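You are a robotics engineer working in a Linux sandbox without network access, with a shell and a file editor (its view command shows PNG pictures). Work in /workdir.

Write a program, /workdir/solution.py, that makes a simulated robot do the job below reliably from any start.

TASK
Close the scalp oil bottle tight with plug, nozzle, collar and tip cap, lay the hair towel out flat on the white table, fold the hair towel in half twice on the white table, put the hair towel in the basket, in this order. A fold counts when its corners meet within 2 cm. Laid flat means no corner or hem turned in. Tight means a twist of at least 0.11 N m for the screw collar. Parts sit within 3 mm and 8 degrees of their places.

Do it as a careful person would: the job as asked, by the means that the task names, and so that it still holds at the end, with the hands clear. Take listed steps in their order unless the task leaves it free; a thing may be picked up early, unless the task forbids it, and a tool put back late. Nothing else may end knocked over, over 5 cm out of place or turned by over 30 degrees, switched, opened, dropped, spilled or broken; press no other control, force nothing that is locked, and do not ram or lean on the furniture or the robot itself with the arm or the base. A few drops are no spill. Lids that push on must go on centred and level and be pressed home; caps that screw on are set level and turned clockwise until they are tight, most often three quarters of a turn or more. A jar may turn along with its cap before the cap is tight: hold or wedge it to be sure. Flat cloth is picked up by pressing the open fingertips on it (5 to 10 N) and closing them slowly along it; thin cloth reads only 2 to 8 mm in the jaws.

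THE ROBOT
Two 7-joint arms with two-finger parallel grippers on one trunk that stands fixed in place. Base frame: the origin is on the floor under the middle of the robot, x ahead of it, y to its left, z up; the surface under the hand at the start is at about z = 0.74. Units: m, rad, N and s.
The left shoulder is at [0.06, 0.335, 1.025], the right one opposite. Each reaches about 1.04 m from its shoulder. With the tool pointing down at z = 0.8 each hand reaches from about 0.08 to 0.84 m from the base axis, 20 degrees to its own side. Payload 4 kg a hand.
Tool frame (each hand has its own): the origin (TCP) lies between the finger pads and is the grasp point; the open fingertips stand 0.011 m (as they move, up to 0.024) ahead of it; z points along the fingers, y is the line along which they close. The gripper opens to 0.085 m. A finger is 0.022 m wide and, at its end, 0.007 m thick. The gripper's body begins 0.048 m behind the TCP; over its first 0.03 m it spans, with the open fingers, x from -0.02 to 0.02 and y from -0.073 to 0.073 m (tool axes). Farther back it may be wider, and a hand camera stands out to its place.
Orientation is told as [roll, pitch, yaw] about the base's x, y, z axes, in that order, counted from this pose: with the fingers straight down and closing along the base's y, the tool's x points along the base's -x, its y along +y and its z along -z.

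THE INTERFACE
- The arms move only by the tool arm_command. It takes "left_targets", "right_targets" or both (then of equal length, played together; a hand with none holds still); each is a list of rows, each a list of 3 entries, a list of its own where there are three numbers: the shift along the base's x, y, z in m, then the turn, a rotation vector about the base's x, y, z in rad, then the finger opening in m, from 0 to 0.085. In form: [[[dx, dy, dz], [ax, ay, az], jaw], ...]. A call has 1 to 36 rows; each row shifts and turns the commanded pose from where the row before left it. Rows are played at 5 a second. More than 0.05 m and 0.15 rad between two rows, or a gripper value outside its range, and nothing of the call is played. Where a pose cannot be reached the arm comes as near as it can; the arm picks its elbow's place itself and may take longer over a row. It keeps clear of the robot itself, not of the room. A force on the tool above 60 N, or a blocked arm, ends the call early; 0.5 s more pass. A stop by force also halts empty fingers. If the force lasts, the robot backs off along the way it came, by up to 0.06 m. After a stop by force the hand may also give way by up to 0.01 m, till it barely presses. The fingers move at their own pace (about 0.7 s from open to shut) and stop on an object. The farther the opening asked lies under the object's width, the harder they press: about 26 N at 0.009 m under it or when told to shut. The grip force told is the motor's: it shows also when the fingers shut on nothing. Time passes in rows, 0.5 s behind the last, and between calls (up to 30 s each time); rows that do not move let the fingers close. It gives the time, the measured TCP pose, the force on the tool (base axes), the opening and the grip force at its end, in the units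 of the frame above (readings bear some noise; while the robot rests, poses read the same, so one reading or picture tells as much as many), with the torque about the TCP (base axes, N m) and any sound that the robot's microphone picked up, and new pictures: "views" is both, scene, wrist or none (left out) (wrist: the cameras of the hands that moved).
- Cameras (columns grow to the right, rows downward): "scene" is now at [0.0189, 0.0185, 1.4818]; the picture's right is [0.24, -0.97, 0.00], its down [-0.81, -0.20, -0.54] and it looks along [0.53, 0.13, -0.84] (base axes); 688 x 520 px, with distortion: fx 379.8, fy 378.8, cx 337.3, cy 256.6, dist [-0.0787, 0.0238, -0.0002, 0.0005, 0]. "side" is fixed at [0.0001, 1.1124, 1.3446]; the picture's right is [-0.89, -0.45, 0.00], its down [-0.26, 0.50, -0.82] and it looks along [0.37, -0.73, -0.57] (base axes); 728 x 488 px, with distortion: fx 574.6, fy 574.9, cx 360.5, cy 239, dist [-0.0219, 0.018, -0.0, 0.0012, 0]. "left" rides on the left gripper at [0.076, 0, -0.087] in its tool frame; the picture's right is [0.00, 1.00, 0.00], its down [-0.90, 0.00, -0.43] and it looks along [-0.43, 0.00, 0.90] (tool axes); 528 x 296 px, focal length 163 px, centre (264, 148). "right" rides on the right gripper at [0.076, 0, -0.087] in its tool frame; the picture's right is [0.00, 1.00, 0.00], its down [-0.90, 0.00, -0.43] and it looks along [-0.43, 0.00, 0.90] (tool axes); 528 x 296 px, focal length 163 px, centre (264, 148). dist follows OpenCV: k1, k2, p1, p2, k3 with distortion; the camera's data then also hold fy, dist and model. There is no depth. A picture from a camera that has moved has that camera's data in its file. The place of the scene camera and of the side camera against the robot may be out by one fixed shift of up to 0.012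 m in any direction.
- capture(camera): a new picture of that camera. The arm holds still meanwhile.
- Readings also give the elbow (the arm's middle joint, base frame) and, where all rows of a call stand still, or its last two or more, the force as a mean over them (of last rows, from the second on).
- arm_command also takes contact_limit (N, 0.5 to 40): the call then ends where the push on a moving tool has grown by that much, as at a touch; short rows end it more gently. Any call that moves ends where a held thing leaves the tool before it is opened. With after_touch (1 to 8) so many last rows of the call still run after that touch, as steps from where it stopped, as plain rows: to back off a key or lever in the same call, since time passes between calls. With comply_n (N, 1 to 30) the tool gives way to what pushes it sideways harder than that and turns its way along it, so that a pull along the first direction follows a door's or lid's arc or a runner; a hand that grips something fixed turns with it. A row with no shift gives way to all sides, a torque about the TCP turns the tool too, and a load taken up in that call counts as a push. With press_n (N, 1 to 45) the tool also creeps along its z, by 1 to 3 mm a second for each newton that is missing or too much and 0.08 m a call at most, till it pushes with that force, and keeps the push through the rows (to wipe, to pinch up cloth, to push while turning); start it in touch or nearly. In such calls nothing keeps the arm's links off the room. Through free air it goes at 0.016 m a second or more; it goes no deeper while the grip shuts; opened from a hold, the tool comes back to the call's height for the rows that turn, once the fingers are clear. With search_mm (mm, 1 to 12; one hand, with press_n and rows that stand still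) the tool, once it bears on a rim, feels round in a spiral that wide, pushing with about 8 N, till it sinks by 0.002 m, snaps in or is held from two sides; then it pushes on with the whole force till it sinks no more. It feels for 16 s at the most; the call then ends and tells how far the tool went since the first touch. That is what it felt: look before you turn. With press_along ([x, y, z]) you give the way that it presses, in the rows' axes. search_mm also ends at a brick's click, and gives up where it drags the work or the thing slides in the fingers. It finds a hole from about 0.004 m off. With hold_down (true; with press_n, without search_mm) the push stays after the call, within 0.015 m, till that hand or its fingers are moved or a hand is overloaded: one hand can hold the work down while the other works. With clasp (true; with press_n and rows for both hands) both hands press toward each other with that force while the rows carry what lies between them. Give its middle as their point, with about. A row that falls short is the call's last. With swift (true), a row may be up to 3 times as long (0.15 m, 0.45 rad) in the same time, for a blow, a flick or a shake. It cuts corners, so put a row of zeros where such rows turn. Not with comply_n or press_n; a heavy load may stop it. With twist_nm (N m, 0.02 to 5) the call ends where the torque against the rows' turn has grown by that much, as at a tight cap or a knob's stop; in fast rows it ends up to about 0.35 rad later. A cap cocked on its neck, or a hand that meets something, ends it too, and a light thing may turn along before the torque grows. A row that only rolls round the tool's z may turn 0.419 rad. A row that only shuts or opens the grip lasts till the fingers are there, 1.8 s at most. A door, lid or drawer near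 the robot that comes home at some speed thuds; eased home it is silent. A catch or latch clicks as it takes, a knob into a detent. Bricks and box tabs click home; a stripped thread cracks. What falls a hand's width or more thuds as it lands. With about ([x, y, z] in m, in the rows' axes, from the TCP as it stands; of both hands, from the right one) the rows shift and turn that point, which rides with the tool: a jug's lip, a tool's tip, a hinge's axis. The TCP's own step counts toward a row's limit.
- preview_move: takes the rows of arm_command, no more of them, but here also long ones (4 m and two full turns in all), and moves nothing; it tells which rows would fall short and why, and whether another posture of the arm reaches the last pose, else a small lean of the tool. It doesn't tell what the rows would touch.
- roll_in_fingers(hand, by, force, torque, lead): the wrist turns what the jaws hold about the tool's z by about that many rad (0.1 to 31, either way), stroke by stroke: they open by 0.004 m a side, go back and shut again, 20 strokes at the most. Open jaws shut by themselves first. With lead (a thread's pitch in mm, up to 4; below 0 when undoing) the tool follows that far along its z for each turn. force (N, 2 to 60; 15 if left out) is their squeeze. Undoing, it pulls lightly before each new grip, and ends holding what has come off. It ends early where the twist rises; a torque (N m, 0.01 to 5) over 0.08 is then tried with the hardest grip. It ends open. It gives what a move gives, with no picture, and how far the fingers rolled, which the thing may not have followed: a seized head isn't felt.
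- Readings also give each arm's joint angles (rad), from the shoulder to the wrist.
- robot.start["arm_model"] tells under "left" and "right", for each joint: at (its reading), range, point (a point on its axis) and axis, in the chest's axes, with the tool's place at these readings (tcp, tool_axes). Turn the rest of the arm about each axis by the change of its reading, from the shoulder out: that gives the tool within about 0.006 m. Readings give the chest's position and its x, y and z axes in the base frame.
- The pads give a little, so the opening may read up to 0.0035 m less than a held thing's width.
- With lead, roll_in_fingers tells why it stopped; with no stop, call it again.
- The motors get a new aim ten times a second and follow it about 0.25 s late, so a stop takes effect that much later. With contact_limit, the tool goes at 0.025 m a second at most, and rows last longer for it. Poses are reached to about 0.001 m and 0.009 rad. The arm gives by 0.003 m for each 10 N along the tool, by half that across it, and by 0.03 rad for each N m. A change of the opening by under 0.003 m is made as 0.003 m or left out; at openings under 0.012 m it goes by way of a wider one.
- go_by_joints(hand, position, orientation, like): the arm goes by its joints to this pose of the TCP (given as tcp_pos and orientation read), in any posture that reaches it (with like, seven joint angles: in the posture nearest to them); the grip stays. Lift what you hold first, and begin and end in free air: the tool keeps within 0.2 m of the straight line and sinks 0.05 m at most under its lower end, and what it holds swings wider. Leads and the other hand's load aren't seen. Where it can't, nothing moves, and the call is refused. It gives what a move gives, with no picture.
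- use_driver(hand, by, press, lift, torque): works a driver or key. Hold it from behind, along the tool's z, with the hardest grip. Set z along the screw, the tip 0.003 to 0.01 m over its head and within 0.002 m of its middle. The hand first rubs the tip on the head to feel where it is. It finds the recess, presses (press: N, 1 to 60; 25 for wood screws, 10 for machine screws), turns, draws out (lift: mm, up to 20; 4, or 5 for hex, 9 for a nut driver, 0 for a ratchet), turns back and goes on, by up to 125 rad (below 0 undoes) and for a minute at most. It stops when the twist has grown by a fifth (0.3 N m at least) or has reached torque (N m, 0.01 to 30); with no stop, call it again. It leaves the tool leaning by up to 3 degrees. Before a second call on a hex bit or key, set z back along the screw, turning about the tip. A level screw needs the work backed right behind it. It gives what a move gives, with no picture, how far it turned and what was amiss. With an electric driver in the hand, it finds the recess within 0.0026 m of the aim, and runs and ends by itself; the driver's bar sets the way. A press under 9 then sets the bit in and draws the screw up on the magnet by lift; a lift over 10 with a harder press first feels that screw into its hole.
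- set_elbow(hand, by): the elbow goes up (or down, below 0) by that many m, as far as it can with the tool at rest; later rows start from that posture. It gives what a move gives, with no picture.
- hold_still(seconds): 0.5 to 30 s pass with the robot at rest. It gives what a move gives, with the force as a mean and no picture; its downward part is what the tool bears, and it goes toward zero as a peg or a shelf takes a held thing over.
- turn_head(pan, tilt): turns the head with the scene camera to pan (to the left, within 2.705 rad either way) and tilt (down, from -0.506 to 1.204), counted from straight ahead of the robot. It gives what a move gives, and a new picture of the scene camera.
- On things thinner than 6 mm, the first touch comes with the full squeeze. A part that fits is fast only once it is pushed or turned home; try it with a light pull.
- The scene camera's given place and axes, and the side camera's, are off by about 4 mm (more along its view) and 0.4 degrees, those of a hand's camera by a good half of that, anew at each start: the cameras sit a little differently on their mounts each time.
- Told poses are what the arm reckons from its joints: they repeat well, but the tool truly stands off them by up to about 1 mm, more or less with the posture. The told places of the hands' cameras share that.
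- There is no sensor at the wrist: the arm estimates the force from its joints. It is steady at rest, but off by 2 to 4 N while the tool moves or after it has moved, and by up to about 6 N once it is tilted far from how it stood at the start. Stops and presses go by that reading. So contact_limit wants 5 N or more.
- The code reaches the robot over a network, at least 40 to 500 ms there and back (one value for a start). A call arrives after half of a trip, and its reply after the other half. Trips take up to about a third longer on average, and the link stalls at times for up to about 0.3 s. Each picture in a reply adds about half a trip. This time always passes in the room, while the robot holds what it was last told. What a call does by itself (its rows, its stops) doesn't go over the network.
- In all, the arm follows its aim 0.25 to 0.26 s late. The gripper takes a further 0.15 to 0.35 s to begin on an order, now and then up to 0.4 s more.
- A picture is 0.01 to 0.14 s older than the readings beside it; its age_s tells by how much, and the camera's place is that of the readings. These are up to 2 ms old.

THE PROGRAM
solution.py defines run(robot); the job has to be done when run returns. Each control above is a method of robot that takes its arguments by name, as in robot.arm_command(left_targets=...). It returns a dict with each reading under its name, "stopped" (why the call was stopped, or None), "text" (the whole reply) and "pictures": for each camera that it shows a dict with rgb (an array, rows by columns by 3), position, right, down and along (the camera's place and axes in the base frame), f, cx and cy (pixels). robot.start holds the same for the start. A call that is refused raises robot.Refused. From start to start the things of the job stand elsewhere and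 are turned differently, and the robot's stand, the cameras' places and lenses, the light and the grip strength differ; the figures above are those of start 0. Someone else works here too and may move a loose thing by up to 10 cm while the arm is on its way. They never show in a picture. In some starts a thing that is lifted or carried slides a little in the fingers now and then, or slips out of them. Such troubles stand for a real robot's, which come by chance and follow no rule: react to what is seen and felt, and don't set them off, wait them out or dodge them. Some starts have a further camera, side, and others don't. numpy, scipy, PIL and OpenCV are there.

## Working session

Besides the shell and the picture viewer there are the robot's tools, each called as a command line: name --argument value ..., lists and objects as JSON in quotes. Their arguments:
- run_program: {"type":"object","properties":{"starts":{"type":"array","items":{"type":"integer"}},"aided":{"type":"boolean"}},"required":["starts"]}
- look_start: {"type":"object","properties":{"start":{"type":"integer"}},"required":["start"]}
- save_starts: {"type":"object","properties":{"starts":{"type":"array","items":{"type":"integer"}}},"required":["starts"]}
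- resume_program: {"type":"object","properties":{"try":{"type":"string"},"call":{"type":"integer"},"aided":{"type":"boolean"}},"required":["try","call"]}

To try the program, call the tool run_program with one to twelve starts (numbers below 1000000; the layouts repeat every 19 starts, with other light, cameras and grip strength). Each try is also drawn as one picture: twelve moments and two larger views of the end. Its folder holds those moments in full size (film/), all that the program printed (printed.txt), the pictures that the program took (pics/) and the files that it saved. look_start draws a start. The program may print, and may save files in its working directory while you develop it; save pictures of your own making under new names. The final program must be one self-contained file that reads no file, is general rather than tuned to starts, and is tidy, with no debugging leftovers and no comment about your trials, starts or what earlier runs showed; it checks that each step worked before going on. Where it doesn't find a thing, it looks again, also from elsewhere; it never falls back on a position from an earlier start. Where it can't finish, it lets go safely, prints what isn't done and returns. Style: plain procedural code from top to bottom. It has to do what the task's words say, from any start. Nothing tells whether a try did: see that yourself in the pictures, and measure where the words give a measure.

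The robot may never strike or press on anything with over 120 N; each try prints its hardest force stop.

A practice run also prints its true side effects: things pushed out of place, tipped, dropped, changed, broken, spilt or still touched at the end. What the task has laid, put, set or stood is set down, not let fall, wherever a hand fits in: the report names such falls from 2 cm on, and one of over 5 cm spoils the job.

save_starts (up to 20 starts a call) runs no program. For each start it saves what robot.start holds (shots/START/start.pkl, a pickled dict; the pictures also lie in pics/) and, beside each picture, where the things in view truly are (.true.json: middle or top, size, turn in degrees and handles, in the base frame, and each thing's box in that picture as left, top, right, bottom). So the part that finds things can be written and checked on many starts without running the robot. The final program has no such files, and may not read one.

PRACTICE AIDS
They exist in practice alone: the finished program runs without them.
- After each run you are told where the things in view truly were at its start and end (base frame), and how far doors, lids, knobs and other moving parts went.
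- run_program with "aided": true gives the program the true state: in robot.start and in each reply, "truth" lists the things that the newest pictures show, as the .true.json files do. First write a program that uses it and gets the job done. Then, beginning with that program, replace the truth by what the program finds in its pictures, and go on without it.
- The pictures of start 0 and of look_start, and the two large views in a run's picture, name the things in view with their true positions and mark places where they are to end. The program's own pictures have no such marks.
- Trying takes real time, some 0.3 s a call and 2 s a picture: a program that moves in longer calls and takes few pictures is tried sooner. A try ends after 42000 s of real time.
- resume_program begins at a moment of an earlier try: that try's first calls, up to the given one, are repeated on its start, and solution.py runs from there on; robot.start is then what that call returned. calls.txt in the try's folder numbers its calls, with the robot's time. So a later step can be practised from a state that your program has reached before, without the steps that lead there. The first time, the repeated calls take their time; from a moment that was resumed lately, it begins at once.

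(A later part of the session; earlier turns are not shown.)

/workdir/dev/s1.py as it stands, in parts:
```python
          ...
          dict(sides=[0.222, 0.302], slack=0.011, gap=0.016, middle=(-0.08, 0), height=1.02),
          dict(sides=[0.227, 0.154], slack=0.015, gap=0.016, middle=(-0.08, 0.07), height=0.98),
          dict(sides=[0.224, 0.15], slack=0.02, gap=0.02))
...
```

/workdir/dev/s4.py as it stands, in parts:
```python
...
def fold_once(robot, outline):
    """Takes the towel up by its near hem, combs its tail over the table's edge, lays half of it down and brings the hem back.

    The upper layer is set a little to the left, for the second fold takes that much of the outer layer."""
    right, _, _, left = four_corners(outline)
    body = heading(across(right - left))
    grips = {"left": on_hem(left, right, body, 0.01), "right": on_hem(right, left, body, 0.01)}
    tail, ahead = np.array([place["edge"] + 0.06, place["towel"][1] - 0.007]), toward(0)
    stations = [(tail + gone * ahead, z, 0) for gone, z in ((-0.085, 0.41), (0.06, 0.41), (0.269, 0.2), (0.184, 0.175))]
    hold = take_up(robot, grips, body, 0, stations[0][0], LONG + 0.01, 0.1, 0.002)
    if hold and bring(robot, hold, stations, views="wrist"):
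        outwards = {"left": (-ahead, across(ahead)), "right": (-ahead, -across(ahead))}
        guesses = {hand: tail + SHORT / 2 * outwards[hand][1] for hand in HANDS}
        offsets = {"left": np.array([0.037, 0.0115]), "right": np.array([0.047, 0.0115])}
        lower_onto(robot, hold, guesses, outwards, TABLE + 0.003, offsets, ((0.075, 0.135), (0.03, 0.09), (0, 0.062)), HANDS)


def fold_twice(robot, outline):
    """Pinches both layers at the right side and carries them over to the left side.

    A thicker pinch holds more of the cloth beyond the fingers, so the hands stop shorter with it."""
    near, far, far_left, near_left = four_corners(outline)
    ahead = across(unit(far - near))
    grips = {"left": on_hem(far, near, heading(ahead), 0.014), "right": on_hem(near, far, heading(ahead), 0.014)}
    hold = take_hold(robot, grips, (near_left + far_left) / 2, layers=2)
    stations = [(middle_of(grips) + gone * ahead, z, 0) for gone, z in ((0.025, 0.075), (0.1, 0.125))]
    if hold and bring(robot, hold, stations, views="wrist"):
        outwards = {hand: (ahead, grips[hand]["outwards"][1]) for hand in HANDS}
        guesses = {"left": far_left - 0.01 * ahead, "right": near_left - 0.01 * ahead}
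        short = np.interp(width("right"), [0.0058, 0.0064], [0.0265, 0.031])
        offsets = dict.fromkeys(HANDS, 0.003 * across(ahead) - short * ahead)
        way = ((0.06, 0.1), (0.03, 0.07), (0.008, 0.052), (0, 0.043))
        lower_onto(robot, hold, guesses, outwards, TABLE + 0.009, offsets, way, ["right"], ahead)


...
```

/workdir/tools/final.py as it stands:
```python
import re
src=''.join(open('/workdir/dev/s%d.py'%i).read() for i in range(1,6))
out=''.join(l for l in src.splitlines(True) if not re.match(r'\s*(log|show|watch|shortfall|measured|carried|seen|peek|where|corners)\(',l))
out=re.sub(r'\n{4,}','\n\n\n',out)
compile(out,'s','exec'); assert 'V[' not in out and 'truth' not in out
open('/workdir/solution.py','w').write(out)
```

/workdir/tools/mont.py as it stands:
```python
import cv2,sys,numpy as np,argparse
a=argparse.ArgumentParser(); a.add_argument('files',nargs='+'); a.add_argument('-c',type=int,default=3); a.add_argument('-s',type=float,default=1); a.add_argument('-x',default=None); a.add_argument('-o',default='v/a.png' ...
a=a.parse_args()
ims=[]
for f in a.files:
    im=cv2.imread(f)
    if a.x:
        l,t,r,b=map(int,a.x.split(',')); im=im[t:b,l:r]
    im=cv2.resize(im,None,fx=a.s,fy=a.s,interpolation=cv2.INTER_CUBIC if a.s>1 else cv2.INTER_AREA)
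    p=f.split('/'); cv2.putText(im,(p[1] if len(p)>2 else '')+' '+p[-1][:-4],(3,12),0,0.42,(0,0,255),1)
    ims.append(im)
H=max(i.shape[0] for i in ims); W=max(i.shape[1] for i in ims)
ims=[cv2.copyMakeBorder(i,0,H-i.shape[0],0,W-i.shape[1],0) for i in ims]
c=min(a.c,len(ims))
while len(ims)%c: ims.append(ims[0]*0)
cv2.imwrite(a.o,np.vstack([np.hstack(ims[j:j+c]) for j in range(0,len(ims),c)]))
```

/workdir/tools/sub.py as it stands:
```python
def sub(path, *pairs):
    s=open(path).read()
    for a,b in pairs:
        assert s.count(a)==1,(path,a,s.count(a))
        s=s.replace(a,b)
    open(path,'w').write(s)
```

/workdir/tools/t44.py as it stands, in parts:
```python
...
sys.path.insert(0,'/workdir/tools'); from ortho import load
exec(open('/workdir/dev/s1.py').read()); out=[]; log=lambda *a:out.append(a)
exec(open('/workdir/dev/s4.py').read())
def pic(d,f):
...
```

View /workdir/v/a.png

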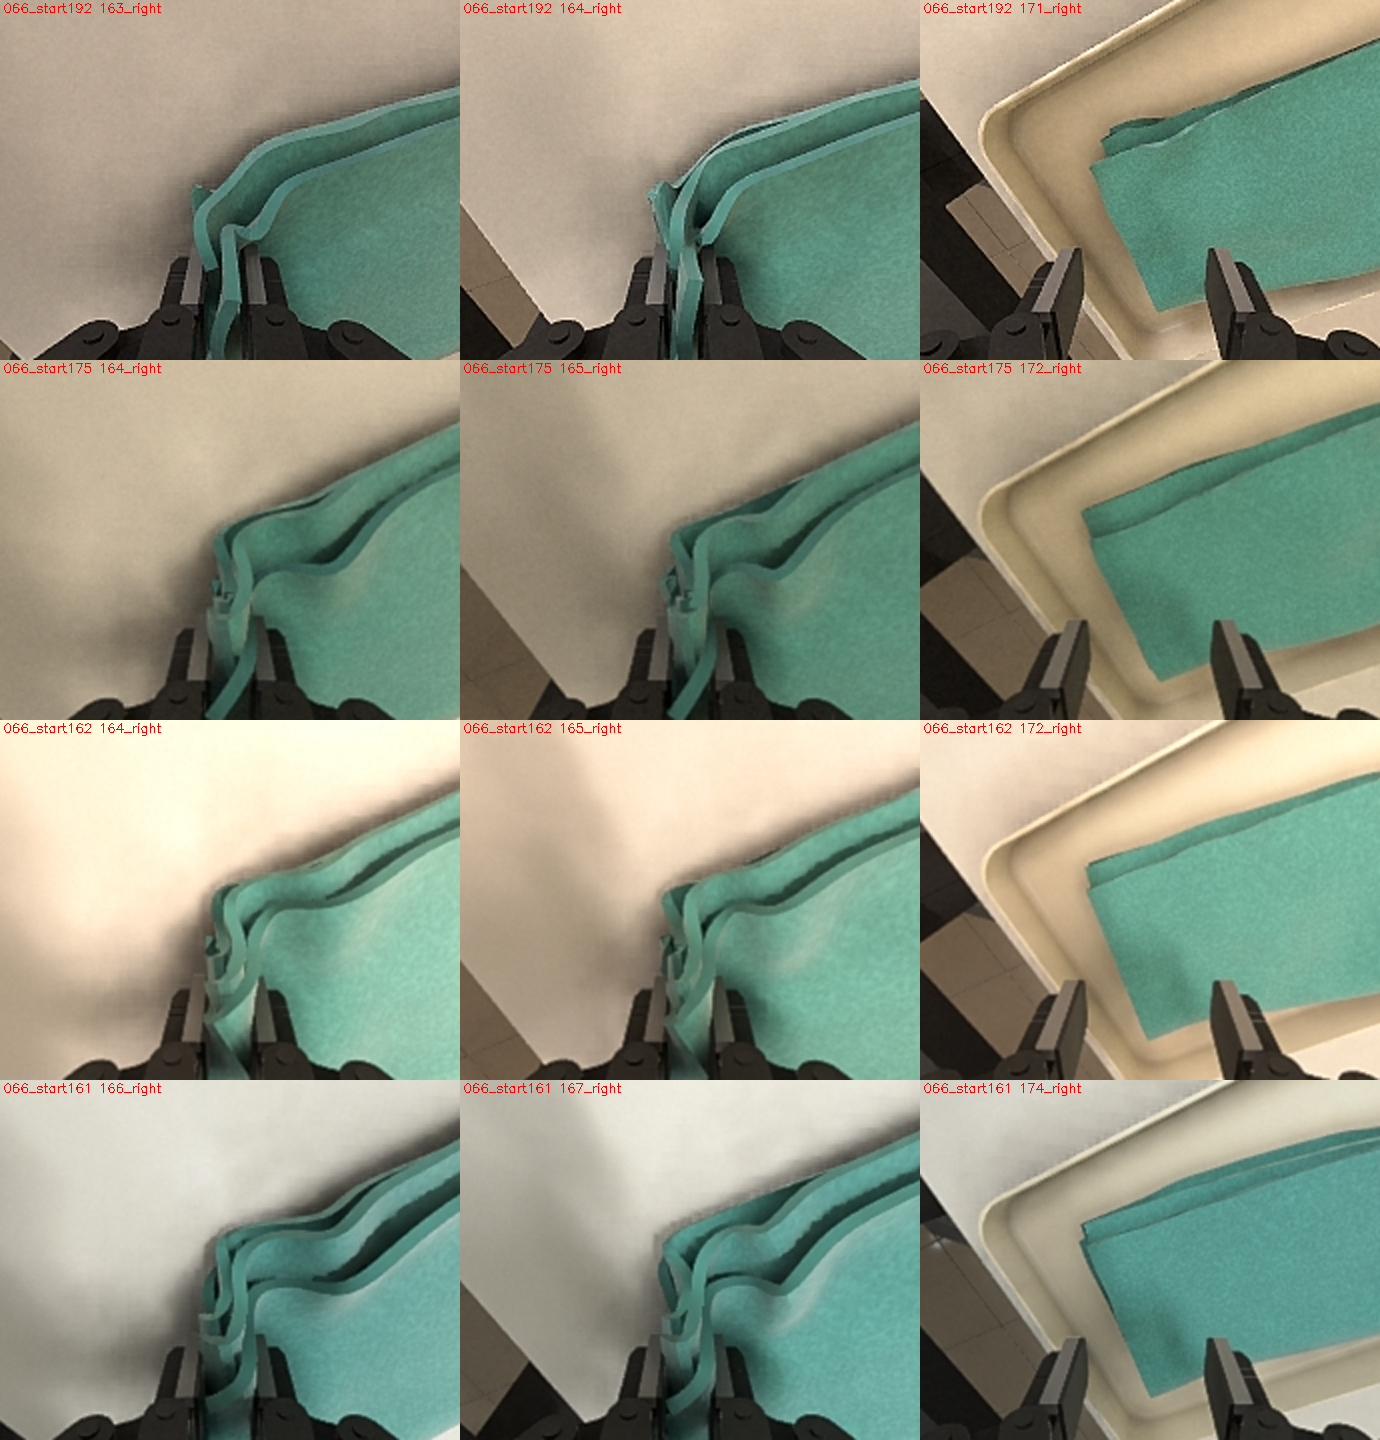

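```bash
cd /workdir && cat > /tmp/e.py <<'E'
exec(open('tools/sub.py').read())
sub('dev/s4.py',('[0.0058, 0.0064], [0.0265, 0.031]','[0.0058, 0.0064], [0.023, 0.027]'),
 ('np.array([0.037, 0.0115]), "right": np.array([0.047, 0.0115])','np.array([0.037, 0.012]), "right": np.array([0.047, 0.012])'))
sub('dev/s1.py',('sides=[0.227, 0.154], slack=0.015','sides=[0.227, 0.153], slack=0.015'))
E
python3 /tmp/e.py && python3 tools/final.py && python3 tools/undef.py solution.py; (cd /tmp && python3 /workdir/tools/smoke.py | tail -5); cp solution.py dev/solution_067.py; grep -n -E "log\(|show\(|truth|V\[" solution.py
```

```text
unused {'run'}
longest 135 lines 1197
[0.402 0.168 0.902] [ 0.412 -0.08   0.902]
[0.545 0.174 0.88 ] [0.374 0.174 0.88 ]
True True
None [ 0.46  -0.321  1.02 ]
take out True [ 0.527 -0.276  1.08 ]
138:        return -np.sum(np.log(steep + 0.15))
159:    red, green, blue = np.moveaxis(np.log(rgb + 12.0), -1, 0)
```

run_program --starts '[212,213,214,215,216,217,218,219,220,221,222,223]'

```text
start 212: the program ran to its end; ended at 530 s after 166 calls; force stops 0; side effects: none; picture: runs/067_start212/film.png
truly, at the start (base frame, m): scalp oil bottle middle [0.544, 0.415, 0.794], turned -101.0 degrees; nozzle middle [0.47, 0.398, 0.763], turned -101.0 degrees; drip plug middle [0.48, 0.455, 0.753], turned -101.0 degrees; screw collar middle [0.409, 0.412, 0.753], turned -101.0 degrees; tip cap middle [0.421, 0.466, 0.752], turned -101.0 degrees; hair towel middle [0.529, 0.114, 0.766], its own corners [[0.596, 0.186, 0.743], [0.527, 0.128, 0.743], [0.398, 0.189, 0.743], [0.573, 0.066, 0.783]], 20% lying open; white table top [0.665, 0.122, 0.74], turned 90.0 degrees; towel basket top [0.495, -0.238, 0.744], turned -90.0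 degrees; small yellow tray middle [0.485, 0.426, 0.745], turned -101.0 degrees; yellow t-shirt middle [0.722, 0.383, 0.772], its own corners (two of the hem, then the upper outer ends) [[0.801, 0.388, 0.741], [0.729, 0.379, 0.741], [0.673, 0.481, 0.741], [0.777, 0.306, 0.741]], the middle of its top edge [0.638, 0.406, 0.745], 21% lying open; basket middle [0.495, -0.238, 0.762], turned -90.0 degrees
truly, at the end (base frame, m): scalp oil bottle middle [0.542, 0.416, 0.794], turned -103.0 degrees; nozzle middle [0.542, 0.417, 0.865], turned -169.0 degrees; drip plug middle [0.542, 0.416, 0.844], turned 17.0 degrees; screw collar middle [0.542, 0.416, 0.843], turned 49.0 degrees; tip cap middle [0.542, 0.417, 0.883], turned -102.0 degrees; hair towel middle [0.498, -0.244, 0.755], its own corners [[0.403, -0.159, 0.755], [0.404, -0.162, 0.747], [0.397, -0.172, 0.747], [0.393, -0.179, 0.77]], 27% lying open; white table top [0.665, 0.122, 0.74], turned 90.0 degrees; towel basket top [0.495, -0.238, 0.744], turned -90.0 degrees; small yellow tray middle [0.485, 0.426, 0.745], turned -101.0 degrees; basket middle [0.495, -0.238, 0.762], turned -90.0 degrees; mini blender base middle [0.739, -0.153, 0.782], turned -90.0 degrees; yellow t-shirt middle [0.722, 0.383, 0.772], its own corners (two of the hem, then the upper outer ends) [[0.801, 0.388, 0.741], [0.729, 0.379, 0.741], [0.673, 0.481, 0.741], [0.777, 0.306, 0.741]], the middle of its top edge [0.638, 0.406, 0.745], 21% lying open
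The job is done.

start 213: the program ran to its end; ended at 549 s after 165 calls; force stops 0; side effects: none; picture: runs/067_start213/film.png
truly, at the start (base frame, m): scalp oil bottle middle [0.518, 0.526, 0.794], turned -94.0 degrees; nozzle middle [0.446, 0.501, 0.763], turned -94.0 degrees; drip plug middle [0.451, 0.559, 0.753], turned -94.0 degrees; screw collar middle [0.385, 0.508, 0.753], turned -94.0 degrees; tip cap middle [0.391, 0.564, 0.752], turned -94.0 degrees; hair towel middle [0.529, 0.214, 0.766], its own corners [[0.596, 0.286, 0.743], [0.527, 0.228, 0.743], [0.398, 0.289, 0.743], [0.573, 0.166, 0.783]], 20% lying open; white table top [0.665, 0.222, 0.74], turned 90.0 degrees; towel basket top [0.495, -0.138, 0.744], turned -90.0 degrees; small yellow tray middle [0.459, 0.53, 0.745], turned -94.0 degrees; yellow t-shirt middle [0.722, 0.483, 0.772], its own corners (two of the hem, then the upper outer ends) [[0.801, 0.488, 0.741], [0.729, 0.479, 0.741], [0.673, 0.581, 0.741], [0.777, 0.406, 0.741]], the middle of its top edge [0.638, 0.506, 0.745], 21% lying open; basket middle [0.495, -0.138, 0.762], turned -90.0 degrees
truly, at the end (base frame, m): scalp oil bottle middle [0.518, 0.526, 0.794], turned -96.0 degrees; nozzle middle [0.519, 0.526, 0.865], turned -161.0 degrees; drip plug middle [0.518, 0.526, 0.845], turned 23.0 degrees; screw collar middle [0.518, 0.526, 0.843], turned -162.0 degrees; tip cap middle [0.519, 0.526, 0.883], turned -93.0 degrees; hair towel middle [0.501, -0.145, 0.758], its own corners [[0.396, -0.066, 0.752], [0.397, -0.067, 0.747], [0.412, -0.085, 0.747], [0.393, -0.085, 0.764]], 27% lying open; white table top [0.665, 0.222, 0.74], turned 90.0 degrees; towel basket top [0.495,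 -0.138, 0.744], turned -90.0 degrees; small yellow tray middle [0.459, 0.53, 0.745], turned -94.0 degrees; basket middle [0.495, -0.138, 0.762], turned -90.0 degrees; mini blender base middle [0.739, -0.053, 0.782], turned -90.0 degrees; yellow t-shirt middle [0.722, 0.483, 0.772], its own corners (two of the hem, then the upper outer ends) [[0.801, 0.488, 0.741], [0.729, 0.479, 0.741], [0.673, 0.581, 0.741], [0.777, 0.406, 0.741]], the middle of its top edge [0.638, 0.506, 0.745], 21% lying open
The job is done.

start 214: the program ran to its end; ended at 542 s after 168 calls; force stops 0; side effects: none; picture: runs/067_start214/film.png
truly, at the start (base frame, m): scalp oil bottle middle [0.56, 0.626, 0.794], turned -64.0 degrees; nozzle middle [0.51, 0.569, 0.763], turned -64.0 degrees; drip plug middle [0.485, 0.621, 0.753], turned -64.0 degrees; screw collar middle [0.453, 0.544, 0.753], turned -64.0 degrees; tip cap middle [0.431, 0.595, 0.752], turned -64.0 degrees; hair towel middle [0.579, 0.264, 0.766], its own corners [[0.646, 0.336, 0.743], [0.577, 0.278, 0.743], [0.448, 0.339, 0.743], [0.623, 0.216, 0.783]], 20% lying open; white table top [0.715, 0.272, 0.74], turned 90.0 degrees; towel basket top [0.545, -0.088, 0.744], turned -90.0 degrees; basket middle [0.545, -0.088, 0.762], turned -90.0 degrees; small yellow tray middle [0.506, 0.6, 0.745], turned -64.0 degrees
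truly, at the end (base frame, m): scalp oil bottle middle [0.56, 0.623, 0.794], turned -62.0 degrees; nozzle middle [0.561, 0.623, 0.865], turned -161.0 degrees; drip plug middle [0.56, 0.623, 0.844], turned -74.0 degrees; screw collar middle [0.56, 0.623, 0.843], turned -132.0 degrees; tip cap middle [0.561, 0.623, 0.883], turned -65.0 degrees; hair towel middle [0.544, -0.101, 0.757], its own corners [[0.451, -0.01, 0.753], [0.45, -0.014, 0.749], [0.448, -0.029, 0.747], [0.448, -0.025, 0.768]], 27% lying open; white table top [0.715, 0.272, 0.74], turned 90.0 degrees; towel basket top [0.545, -0.088, 0.744], turned -90.0 degrees; small yellow tray middle [0.506, 0.6, 0.745], turned -64.0 degrees; basket middle [0.545, -0.088, 0.762], turned -90.0 degrees; mini blender base middle [0.789, -0.003, 0.782], turned -90.0 degrees; yellow t-shirt middle [0.772, 0.533, 0.772], its own corners (two of the hem, then the upper outer ends) [[0.851, 0.538, 0.741], [0.779, 0.529, 0.741], [0.723, 0.631, 0.741], [0.827, 0.456, 0.741]], the middle of its top edge [0.688, 0.556, 0.745], 21% lying open
The job is done.

start 215: the program ran to its end; ended at 506 s after 163 calls; force stops 0; side effects: none; picture: runs/067_start215/film.png
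truly, at the start (base frame, m): scalp oil bottle middle [0.557, 0.481, 0.794], turned -91.0 degrees; nozzle middle [0.487, 0.452, 0.763], turned -91.0 degrees; drip plug middle [0.488, 0.51, 0.753], turned -91.0 degrees; screw collar middle [0.425, 0.455, 0.753], turned -91.0 degrees; tip cap middle [0.428, 0.511, 0.752], turned -91.0 degrees; hair towel middle [0.529, 0.164, 0.766], its own corners [[0.596, 0.236, 0.743], [0.527, 0.178, 0.743], [0.398, 0.239, 0.743], [0.573, 0.116, 0.783]], 20% lying open; white table top [0.665, 0.172, 0.74], turned 90.0 degrees; towel basket top [0.495, -0.188, 0.744], turned -90.0 degrees; small yellow tray middle [0.497, 0.482, 0.745], turned -91.0 degrees; basket middle [0.495, -0.188, 0.762], turned -90.0 degrees
truly, at the end (base frame, m): scalp oil bottle middle [0.558, 0.483, 0.794], turned -91.0 degrees; nozzle middle [0.557, 0.483, 0.865], turned -153.0 degrees; drip plug middle [0.558, 0.483, 0.844], turned -160.0 degrees; screw collar middle [0.558, 0.483, 0.843], turned -155.0 degrees; tip cap middle [0.557, 0.483, 0.883], turned -93.0 degrees; hair towel middle [0.493, -0.195, 0.756], its own corners [[0.4, -0.107, 0.756], [0.401, -0.108, 0.75], [0.402, -0.117, 0.747], [0.387, -0.127, 0.763]], 27% lying open; white table top [0.665, 0.172, 0.74], turned 90.0 degrees; towel basket top [0.495, -0.188, 0.744], turned -90.0 degrees; small yellow tray middle [0.497, 0.482, 0.745], turned -91.0 degrees; basket middle [0.495, -0.188, 0.762], turned -90.0 degrees; mini blender base middle [0.739, -0.103, 0.782], turned -90.0 degrees; yellow t-shirt middle [0.722, 0.433, 0.772], its own corners (two of the hem, then the upper outer ends) [[0.801, 0.438, 0.741], [0.729, 0.429, 0.741], [0.673, 0.531, 0.741], [0.777, 0.356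, 0.741]], the middle of its top edge [0.638, 0.456, 0.745], 21% lying open
The job is done.

start 216: the program ran to its end; ended at 558 s after 167 calls; force stops 0; side effects: none; picture: runs/067_start216/film.png
truly, at the start (base frame, m): scalp oil bottle middle [0.492, 0.481, 0.794], turned -86.0 degrees; nozzle middle [0.424, 0.446, 0.763], turned -86.0 degrees; drip plug middle [0.42, 0.504, 0.753], turned -86.0 degrees; screw collar middle [0.362, 0.443, 0.753], turned -86.0 degrees; tip cap middle [0.36, 0.499, 0.752], turned -86.0 degrees; hair towel middle [0.479, 0.164, 0.766], its own corners [[0.546, 0.236, 0.743], [0.477, 0.178, 0.743], [0.348, 0.239, 0.743], [0.523, 0.116, 0.783]], 20% lying open; white table top [0.615, 0.172, 0.74], turned 90.0 degrees; towel basket top [0.445, -0.188, 0.744], turned -90.0 degrees; small yellow tray middle [0.432, 0.476, 0.745], turned -86.0 degrees; yellow t-shirt middle [0.672, 0.433, 0.772], its own corners (two of the hem, then the upper outer ends) [[0.751, 0.437, 0.741], [0.679, 0.429, 0.741], [0.623, 0.531, 0.741], [0.727, 0.356, 0.741]], the middle of its top edge [0.588, 0.456, 0.745], 21% lying open; basket middle [0.445, -0.188, 0.762], turned -90.0 degrees
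truly, at the end (base frame, m): scalp oil bottle middle [0.491, 0.48, 0.794], turned -80.0 degrees; nozzle middle [0.492, 0.48, 0.865], turned -156.0 degrees; drip plug middle [0.492, 0.48, 0.845], turned 24.0 degrees; screw collar middle [0.491, 0.48, 0.843], turned -155.0 degrees; tip cap middle [0.493, 0.48, 0.883], turned -108.0 degrees; hair towel middle [0.437, -0.196, 0.756], its own corners [[0.355, -0.103, 0.757], [0.352, -0.106, 0.748], [0.344, -0.113, 0.747], [0.341, -0.118, 0.762]], 27% lying open; white table top [0.615, 0.172, 0.74], turned 90.0 degrees; towel basket top [0.445, -0.188, 0.744], turned -90.0 degrees; small yellow tray middle [0.432, 0.476, 0.745], turned -86.0 degrees; basket middle [0.445, -0.188, 0.762], turned -90.0 degrees; yellow t-shirt middle [0.672, 0.432, 0.771], its own corners (two of the hem, then the upper outer ends) [[0.751, 0.437, 0.741], [0.679, 0.429, 0.741], [0.623, 0.531, 0.741], [0.727, 0.356, 0.741]], the middle of its top edge [0.588, 0.456, 0.745], 21% lying open; mini blender base middle [0.689, -0.103, 0.782], turned -90.0 degrees
The job is done.

start 217: the program ran to its end; ended at 593 s after 165 calls; force stops 0; side effects: none; picture: runs/067_start217/film.png
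truly, at the start (base frame, m): scalp oil bottle middle [0.529, 0.417, 0.794], turned -103.0 degrees; nozzle middle [0.454, 0.403, 0.763], turned -103.0 degrees; drip plug middle [0.467, 0.46, 0.753], turned -103.0 degrees; screw collar middle [0.394, 0.419, 0.753], turned -103.0 degrees; tip cap middle [0.409, 0.473, 0.752], turned -103.0 degrees; hair towel middle [0.529, 0.114, 0.766], its own corners [[0.596, 0.186, 0.743], [0.527, 0.128, 0.743], [0.398, 0.189, 0.743], [0.573, 0.066, 0.783]], 20% lying open; white table top [0.665, 0.122, 0.74], turned 90.0 degrees; towel basket top [0.495, -0.238, 0.744], turned -90.0 degrees; small yellow tray middle [0.471, 0.43, 0.745], turned -103.0 degrees; yellow t-shirt middle [0.722, 0.383, 0.772], its own corners (two of the hem, then the upper outer ends) [[0.801, 0.387, 0.741], [0.729, 0.379, 0.741], [0.673, 0.481, 0.741], [0.777, 0.306, 0.741]], the middle of its top edge [0.638, 0.406, 0.745], 21% lying open; basket middle [0.495, -0.238, 0.762], turned -90.0 degrees
truly, at the end (base frame, m): scalp oil bottle middle [0.529, 0.417, 0.794], turned -103.0 degrees; nozzle middle [0.53, 0.418, 0.865], turned -166.0 degrees; drip plug middle [0.529, 0.417, 0.844], turned 16.0 degrees; screw collar middle [0.529, 0.417, 0.843], turned 77.0 degrees; tip cap middle [0.53, 0.418, 0.883], turned -101.0 degrees; hair towel middle [0.498, -0.235, 0.755], its own corners [[0.383, -0.165, 0.751], [0.388, -0.164, 0.747], [0.4, -0.183, 0.747], [0.382, -0.186, 0.764]], 27% lying open; white table top [0.665, 0.122, 0.74], turned 90.0 degrees; towel basket top [0.495, -0.238, 0.744], turned -90.0 degrees; small yellow tray middle [0.471, 0.43, 0.745], turned -103.0 degrees; basket middle [0.495, -0.238, 0.762], turned -90.0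 degrees; mini blender base middle [0.739, -0.153, 0.782], turned -90.0 degrees; yellow t-shirt middle [0.722, 0.383, 0.772], its own corners (two of the hem, then the upper outer ends) [[0.801, 0.387, 0.741], [0.729, 0.379, 0.741], [0.673, 0.481, 0.741], [0.777, 0.306, 0.741]], the middle of its top edge [0.638, 0.406, 0.745], 21% lying open
The job is done.

start 218: the program ran to its end; ended at 514 s after 164 calls; force stops 0; side effects: none; picture: runs/067_start218/film.png
truly, at the start (base frame, m): scalp oil bottle middle [0.543, 0.455, 0.794], turned -75.0 degrees; nozzle middle [0.483, 0.408, 0.763], turned -75.0 degrees; drip plug middle [0.468, 0.464, 0.753], turned -75.0 degrees; screw collar middle [0.423, 0.394, 0.753], turned -75.0 degrees; tip cap middle [0.41, 0.449, 0.752], turned -75.0 degrees; hair towel middle [0.529, 0.114, 0.766], its own corners [[0.596, 0.186, 0.743], [0.527, 0.128, 0.743], [0.398, 0.189, 0.743], [0.573, 0.066, 0.783]], 20% lying open; white table top [0.665, 0.122, 0.74], turned 90.0 degrees; towel basket top [0.495, -0.238, 0.744], turned -90.0 degrees; small yellow tray middle [0.485, 0.44, 0.745], turned -75.0 degrees
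truly, at the end (base frame, m): scalp oil bottle middle [0.545, 0.453, 0.794], turned -75.0 degrees; nozzle middle [0.545, 0.452, 0.865], turned -165.0 degrees; drip plug middle [0.545, 0.453, 0.844], turned -75.0 degrees; screw collar middle [0.545, 0.453, 0.843], turned -141.0 degrees; tip cap middle [0.545, 0.452, 0.883], turned -75.0 degrees; hair towel middle [0.493, -0.242, 0.757], its own corners [[0.393, -0.166, 0.759], [0.39, -0.167, 0.75], [0.397, -0.175, 0.747], [0.393, -0.184, 0.767]], 26% lying open; white table top [0.665, 0.122, 0.74], turned 90.0 degrees; towel basket top [0.495, -0.238, 0.744], turned -90.0 degrees; small yellow tray middle [0.485, 0.44, 0.745], turned -75.0 degrees; basket middle [0.495, -0.238, 0.762], turned -90.0 degrees; mini blender base middle [0.739, -0.153, 0.782], turned -90.0 degrees; yellow t-shirt middle [0.722, 0.383, 0.772], its own corners (two of the hem, then the upper outer ends) [[0.801, 0.387, 0.741], [0.729, 0.379, 0.741], [0.673, 0.481, 0.741], [0.777, 0.306, 0.741]], the middle of its top edge [0.638, 0.406, 0.745], 21% lying open
The job is done.

start 219: the program ran to its end; ended at 570 s after 164 calls; force stops 0; side effects: none; picture: runs/067_start219/film.png
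truly, at the start (base frame, m): scalp oil bottle middle [0.5, 0.528, 0.794], turned -98.0 degrees; nozzle middle [0.427, 0.508, 0.763], turned -98.0 degrees; drip plug middle [0.435, 0.565, 0.753], turned -98.0 degrees; screw collar middle [0.366, 0.518, 0.753], turned -98.0 degrees; tip cap middle [0.375, 0.574, 0.752], turned -98.0 degrees; hair towel middle [0.529, 0.214, 0.766], its own corners [[0.596, 0.286, 0.743], [0.527, 0.228, 0.743], [0.398, 0.289, 0.743], [0.573, 0.166, 0.783]], 20% lying open; white table top [0.665, 0.222, 0.74], turned 90.0 degrees; towel basket top [0.495, -0.138, 0.744], turned -90.0 degrees; small yellow tray middle [0.441, 0.536, 0.745], turned -98.0 degrees; yellow t-shirt middle [0.722, 0.483, 0.772], its own corners (two of the hem, then the upper outer ends) [[0.801, 0.487, 0.741], [0.729, 0.479, 0.741], [0.673, 0.581, 0.741], [0.777, 0.406, 0.741]], the middle of its top edge [0.638, 0.506, 0.745], 21% lying open; basket middle [0.495, -0.138, 0.762], turned -90.0 degrees
truly, at the end (base frame, m): scalp oil bottle middle [0.5, 0.528, 0.794], turned -99.0 degrees; nozzle middle [0.5, 0.529, 0.865], turned -166.0 degrees; drip plug middle [0.5, 0.528, 0.844], turned 21.0 degrees; screw collar middle [0.5, 0.528, 0.843], turned 69.0 degrees; tip cap middle [0.5, 0.529, 0.883], turned -98.0 degrees; hair towel middle [0.502, -0.147, 0.759], its own corners [[0.401, -0.062, 0.753], [0.419, -0.06, 0.753], [0.423, -0.072, 0.747], [0.395, -0.08, 0.773]], 27% lying open; white table top [0.665, 0.222, 0.74], turned 90.0 degrees; towel basket top [0.495, -0.138, 0.744], turned -90.0 degrees; small yellow tray middle [0.441, 0.536, 0.745], turned -98.0 degrees; basket middle [0.495, -0.138, 0.762], turned -90.0 degrees; mini blender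 base middle [0.739, -0.053, 0.782], turned -90.0 degrees; yellow t-shirt middle [0.722, 0.483, 0.772], its own corners (two of the hem, then the upper outer ends) [[0.801, 0.487, 0.741], [0.729, 0.479, 0.741], [0.673, 0.581, 0.741], [0.777, 0.406, 0.741]], the middle of its top edge [0.638, 0.506, 0.745], 21% lying open
The job is done.

start 220: the program ran to its end; ended at 228 s after 75 calls; force stops 0; side effects: none; picture: runs/067_start220/film.png
truly, at the start (base frame, m): scalp oil bottle middle [0.508, 0.348, 0.794], turned -103.0 degrees; nozzle middle [0.433, 0.334, 0.763], turned -103.0 degrees; drip plug middle [0.445, 0.39, 0.753], turned -103.0 degrees; screw collar middle [0.373, 0.349, 0.753], turned -103.0 degrees; tip cap middle [0.387, 0.403, 0.752], turned -103.0 degrees; hair towel middle [0.529, 0.064, 0.766], its own corners [[0.596, 0.136, 0.743], [0.527, 0.078, 0.743], [0.398, 0.139, 0.743], [0.573, 0.016, 0.783]], 20% lying open; white table top [0.665, 0.072, 0.74], turned 90.0 degrees; towel basket top [0.495, -0.288, 0.744], turned -90.0 degrees; small yellow tray middle [0.449, 0.361, 0.745], turned -103.0 degrees; basket middle [0.495, -0.288, 0.762], turned -90.0 degrees
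truly, at the end (base frame, m): scalp oil bottle middle [0.372, 0.241, 0.79], turned -104.0 degrees; nozzle middle [0.372, 0.242, 0.861], turned -160.0 degrees; drip plug middle [0.372, 0.241, 0.84], turned -161.0 degrees; screw collar middle [0.372, 0.241, 0.839], turned 120.0 degrees; tip cap middle [-0.021, 0.172, 0.054], turned -173.0 degrees; hair towel middle [0.529, 0.064, 0.766], its own corners [[0.596, 0.136, 0.743], [0.527, 0.078, 0.743], [0.398, 0.139, 0.743], [0.573, 0.016, 0.783]], 20% lying open; white table top [0.665, 0.072, 0.74], turned 90.0 degrees; towel basket top [0.495, -0.288, 0.744], turned -90.0 degrees; small yellow tray middle [0.449, 0.361, 0.745], turned -103.0 degrees; basket middle [0.495, -0.288, 0.762], turned -90.0 degrees; mini blender base middle [0.739, -0.203, 0.782], turned -90.0 degrees; yellow t-shirt middle [0.722, 0.333, 0.772], its own corners (two of the hem, then the upper outer ends) [[0.801, 0.337, 0.741], [0.729, 0.329, 0.741], [0.673, 0.431, 0.741], [0.777, 0.256, 0.741]], the middle of its top edge [0.638, 0.356, 0.745], 21% lying open; brush cushion middle [0.583, -0.647, 0.746], turned -5.0 degrees
Not done: close the bottle, lay the towel out flat, fold it twice, put it in the basket.

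start 221: the program ran to its end; ended at 599 s after 175 calls; force stops 0; side effects: none; picture: runs/067_start221/film.png
truly, at the start (base frame, m): scalp oil bottle middle [0.51, 0.457, 0.794], turned -82.0 degrees; nozzle middle [0.445, 0.418, 0.763], turned -82.0 degrees; drip plug middle [0.437, 0.475, 0.753], turned -82.0 degrees; screw collar middle [0.383, 0.411, 0.753], turned -82.0 degrees; tip cap middle [0.378, 0.467, 0.752], turned -82.0 degrees; hair towel middle [0.529, 0.114, 0.766], its own corners [[0.596, 0.186, 0.743], [0.527, 0.128, 0.743], [0.398, 0.189, 0.743], [0.573, 0.066, 0.783]], 20% lying open; white table top [0.665, 0.122, 0.74], turned 90.0 degrees; towel basket top [0.486, -0.233, 0.744], turned -91.0 degrees; small yellow tray middle [0.451, 0.449, 0.745], turned -82.0 degrees; basket middle [0.486, -0.233, 0.762], turned -91.0 degrees
truly, at the end (base frame, m): scalp oil bottle middle [0.509, 0.457, 0.794], turned -83.0 degrees; nozzle middle [0.51, 0.457, 0.865], turned -174.0 degrees; drip plug middle [0.509, 0.457, 0.844], turned 107.0 degrees; screw collar middle [0.509, 0.457, 0.843], turned -162.0 degrees; tip cap middle [0.51, 0.457, 0.883], turned -83.0 degrees; hair towel middle [0.471, -0.237, 0.756], its own corners [[0.373, -0.155, 0.758], [0.374, -0.154, 0.75], [0.379, -0.165, 0.747], [0.369, -0.166, 0.771]], 27% lying open; white table top [0.665, 0.122, 0.74], turned 90.0 degrees; towel basket top [0.486, -0.233, 0.744], turned -91.0 degrees; small yellow tray middle [0.451, 0.449, 0.745], turned -82.0 degrees; basket middle [0.486, -0.233, 0.762], turned -91.0 degrees; mini blender base middle [0.739, -0.153, 0.782], turned -90.0 degrees; yellow t-shirt middle [0.722, 0.383, 0.772], its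 own corners (two of the hem, then the upper outer ends) [[0.801, 0.387, 0.741], [0.729, 0.379, 0.741], [0.673, 0.481, 0.741], [0.777, 0.306, 0.741]], the middle of its top edge [0.638, 0.406, 0.745], 21% lying open
The job is done.

start 222: the program ran to its end; ended at 530 s after 163 calls; force stops 0; side effects: none; picture: runs/067_start222/film.png
truly, at the start (base frame, m): scalp oil bottle middle [0.514, 0.553, 0.794], turned -80.0 degrees; nozzle middle [0.451, 0.511, 0.763], turned -80.0 degrees; drip plug middle [0.44, 0.568, 0.753], turned -80.0 degrees; screw collar middle [0.389, 0.502, 0.753], turned -80.0 degrees; tip cap middle [0.381, 0.557, 0.752], turned -80.0 degrees; hair towel middle [0.529, 0.214, 0.766], its own corners [[0.596, 0.286, 0.743], [0.527, 0.228, 0.743], [0.398, 0.289, 0.743], [0.573, 0.166, 0.783]], 20% lying open; white table top [0.665, 0.222, 0.74], turned 90.0 degrees; towel basket top [0.484, -0.136, 0.744], turned -91.0 degrees; basket middle [0.484, -0.136, 0.762], turned -91.0 degrees; small yellow tray middle [0.455, 0.542, 0.745], turned -80.0 degrees
truly, at the end (base frame, m): scalp oil bottle middle [0.513, 0.554, 0.794], turned -80.0 degrees; nozzle middle [0.513, 0.554, 0.865], turned -168.0 degrees; drip plug middle [0.513, 0.554, 0.844], turned 110.0 degrees; screw collar middle [0.513, 0.554, 0.843], turned -159.0 degrees; tip cap middle [0.513, 0.554, 0.883], turned -78.0 degrees; hair towel middle [0.473, -0.14, 0.755], its own corners [[0.379, -0.057, 0.756], [0.373, -0.059, 0.749], [0.368, -0.068, 0.747], [0.376, -0.069, 0.766]], 27% lying open; white table top [0.665, 0.222, 0.74], turned 90.0 degrees; towel basket top [0.484, -0.136, 0.744], turned -91.0 degrees; small yellow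 tray middle [0.455, 0.542, 0.745], turned -80.0 degrees; basket middle [0.484, -0.136, 0.762], turned -91.0 degrees; mini blender base middle [0.739, -0.053, 0.782], turned -90.0 degrees; yellow t-shirt middle [0.722, 0.483, 0.772], its own corners (two of the hem, then the upper outer ends) [[0.801, 0.487, 0.741], [0.729, 0.479, 0.741], [0.673, 0.581, 0.741], [0.777, 0.406, 0.741]], the middle of its top edge [0.638, 0.506, 0.745], 21% lying open
The job is done.

start 223: the program ran to its end; ended at 601 s after 184 calls; force stops 0; side effects: none; picture: runs/067_start223/film.png
truly, at the start (base frame, m): scalp oil bottle middle [0.639, 0.533, 0.794], turned -86.0 degrees; nozzle middle [0.572, 0.498, 0.763], turned -86.0 degrees; drip plug middle [0.567, 0.556, 0.753], turned -86.0 degrees; screw collar middle [0.51, 0.495, 0.753], turned -86.0 degrees; tip cap middle [0.508, 0.551, 0.752], turned -86.0 degrees; hair towel middle [0.629, 0.214, 0.766], its own corners [[0.696, 0.286, 0.743], [0.627, 0.228, 0.743], [0.498, 0.289, 0.743], [0.673, 0.166, 0.783]], 20% lying open; towel basket top [0.595, -0.138, 0.744], turned -90.0 degrees; basket middle [0.595, -0.138, 0.762], turned -90.0 degrees; small yellow tray middle [0.579, 0.528, 0.745], turned -86.0 degrees
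truly, at the end (base frame, m): scalp oil bottle middle [0.638, 0.531, 0.794], turned -85.0 degrees; nozzle middle [0.638, 0.531, 0.865], turned -177.0 degrees; drip plug middle [0.638, 0.531, 0.844], turned 104.0 degrees; screw collar middle [0.638, 0.531, 0.843], turned -155.0 degrees; tip cap middle [0.638, 0.531, 0.883], turned -85.0 degrees; hair towel middle [0.59, -0.151, 0.756], its own corners [[0.494, -0.066, 0.751], [0.49, -0.072, 0.747], [0.483, -0.086, 0.747], [0.49, -0.083, 0.765]], 28% lying open; white table top [0.765, 0.222, 0.74], turned 90.0 degrees; towel basket top [0.595, -0.138, 0.744], turned -90.0 degrees; small yellow tray middle [0.58, 0.528, 0.745], turned -86.0 degrees; basket middle [0.595, -0.138, 0.762], turned -90.0 degrees; mini blender base middle [0.839, -0.053, 0.782], turned -90.0 degrees
The job is done.
```

```bash
cd /workdir && cat runs/067_start220/printed.txt | tail -5; tail -32 runs/067_start220/calls.txt | cut -c1-260; ls runs/067_start220/pics | grep png | tail -12
```

```text
Not done: close the bottle, lay the towel out flat, fold it twice, put it in the basket.
44 95.3 s arm_command
45 96.7 s arm_command
46 101.7 s arm_command
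47 103.5 s arm_command
48 104.3 s arm_command
49 105.6 s arm_command
50 106.6 s arm_command
51 112.2 s arm_command
52 112.9 s arm_command
53 116.6 s arm_command
54 117.8 s arm_command
55 186.8 s roll_in_fingers
56 187.5 s arm_command
57 188.7 s arm_command
58 191.2 s arm_command
59 193.5 s arm_command
60 195.3 s arm_command
61 196.1 s arm_command
62 197.4 s arm_command
63 198.4 s arm_command
64 201.1 s arm_command
65 201.9 s arm_command
66 202.6 s arm_command
67 203.8 s arm_command
68 205.1 s arm_command
69 209.2 s arm_command
70 211.0 s arm_command
71 213.4 s arm_command
72 215.5 s arm_command
73 216.9 s arm_command
74 218.6 s arm_command
75 228.0 s go_by_joints
028_left.png
043_left.png
044_left.png
058_left.png
059_left.png
074_left.png
075_left.png
085_left.png
086_left.png
088_left.png
089_left.png
090_left.png
```

View /workdir/runs/067_start220/film.png

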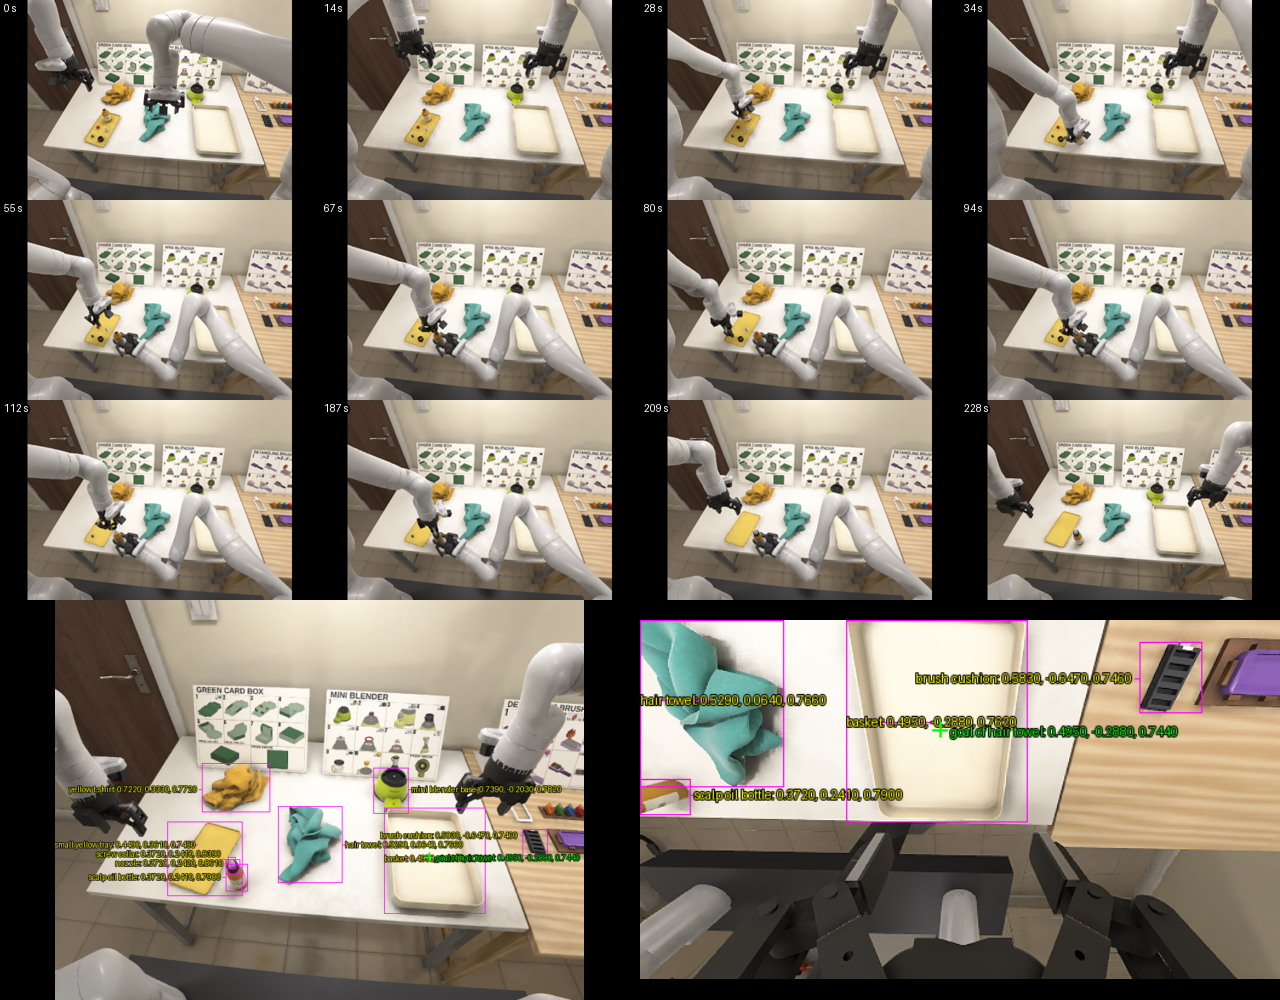

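```bash
cd /workdir && r=runs/067_start220/pics; python3 tools/mont.py $r/074_left.png $r/075_left.png $r/085_left.png $r/086_left.png -c 2 -s 1.3; ls $r | grep -v png | tail -30 | tr '\n' ' '; echo; sed -n 58,72p runs/067_start221/calls.txt | tr '\n' ';'; echo;  sed -n 58,72p runs/067_start222/calls.txt | tr '\n' ';'; grep -h -i -E "left the tool|leaves|slipped|slid" runs/0[3-6]*/log.txt | cut -c1-200 | head -20
```

```text
000_left.json 000_right.json 000_scene.json 000_side.json 003_left.json 003_right.json 005_left.json 006_left.json 019_left.json 023_left.json 027_left.json 028_left.json 043_left.json 044_left.json 058_left.json 059_left.json 074_left.json 075_left.json 085_left.json 086_left.json 088_left.json 089_left.json 090_left.json 
58 212.6 s arm_command;59 215.0 s arm_command;60 217.0 s arm_command;61 218.0 s arm_command;62 219.4 s arm_command;63 220.8 s arm_command;64 223.7 s arm_command;65 224.6 s arm_command;66 226.5 s arm_command;67 227.8 s arm_command;68 230.1 s arm_command;69 232.4 s arm_command;70 233.3 s arm_command;71 234.8 s arm_command;72 236.7 s arm_command;
58 196.9 s arm_command;59 198.8 s arm_command;60 199.7 s arm_command;61 201.1 s arm_command;62 202.2 s arm_command;63 205.0 s arm_command;64 205.8 s arm_command;65 207.7 s arm_command;66 209.0 s arm_command;67 211.2 s arm_command;68 212.9 s arm_command;69 213.8 s arm_command;70 215.2 s arm_command;71 216.7 s arm_command;72 218.7 s arm_command;pinch stopped stopped in row 9 (left hand): the held thing left the tool; the commanded pose is now the measured one
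pinch stopped stopped in row 9 (right hand): the held thing left the tool; the commanded pose is now the measured one
pinch stopped stopped in row 8 (left hand): the held thing left the tool; the commanded pose is now the measured one
pinch stopped stopped in row 9 (left hand): the held thing left the tool; the commanded pose is now the measured one
pinch stopped stopped in row 9 (left hand): the held thing left the tool; the commanded pose is now the measured one
pinch stopped stopped in row 7 (right hand): the held thing left the tool; the commanded pose is now the measured one
pinch stopped stopped in row 7 (left hand): the held thing left the tool; the commanded pose is now the measured one
STOP 315.2 stopped in row 8 (left hand): the held thing left the tool; the commanded pose is now the measured one stopped in row 8 (left hand): the held thing left the tool; the commanded pose is now 
STOP 353.4 stopped in row 8 (right hand): the held thing left the tool; the commanded pose is now the measured one stopped in row 8 (right hand): the held thing left the tool; the commanded pose is no
STOP 791.0 stopped in row 10 (right hand): the held thing left the tool; the commanded pose is now the measured one stopped in row 10 (right hand): the held thing left the tool; the commanded pose is 
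STOP 95.4 stopped in row 14 (left hand): the held thing left the tool; the commanded pose is now the measured one stopped in row 14 (left hand): the held thing left the tool; the commanded pose is now
STOP 294.8 stopped in row 8 (left hand): the held thing left the tool; the commanded pose is now the measured one stopped in row 8 (left hand): the held thing left the tool; the commanded pose is now 
STOP 359.2 stopped in row 8 (right hand): the held thing left the tool; the commanded pose is now the measured one stopped in row 8 (right hand): the held thing left the tool; the commanded pose is no
STOP 258.2 stopped in row 8 (left hand): the held thing left the tool; the commanded pose is now the measured one stopped in row 8 (left hand): the held thing left the tool; the commanded pose is now 
STOP 490.6 stopped in row 5 (left hand): the held thing left the tool; the commanded pose is now the measured one stopped in row 5 (left hand): the held thing left the tool; the commanded pose is now 
STOP 497.3 stopped in row 5 (left hand): the held thing left the tool; the commanded pose is now the measured one stopped in row 5 (left hand): the held thing left the tool; the commanded pose is now 
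STOP 195.7 stopped in row 11 (right hand): the held thing left the tool; the commanded pose is now the measured one stopped in row 11 (right hand): the held thing left the tool; the commanded pose is 
STOP 104.7 stopped in row 9 (right hand): the held thing left the tool; the commanded pose is now the measured one stopped in row 9 (right hand): the held thing left the tool; the commanded pose is no
STOP 256.8 stopped in row 8 (right hand): the held thing left the tool; the commanded pose is now the measured one stops so far: 2 stopped in row 8 (right hand): the held thing left the tool; the comm
STOP 60.6 stopped in row 7 (left hand): the held thing left the tool; the commanded pose is now the measured one stopped in row 7 (left hand): the held thing left the tool; the commanded pose is now t
```

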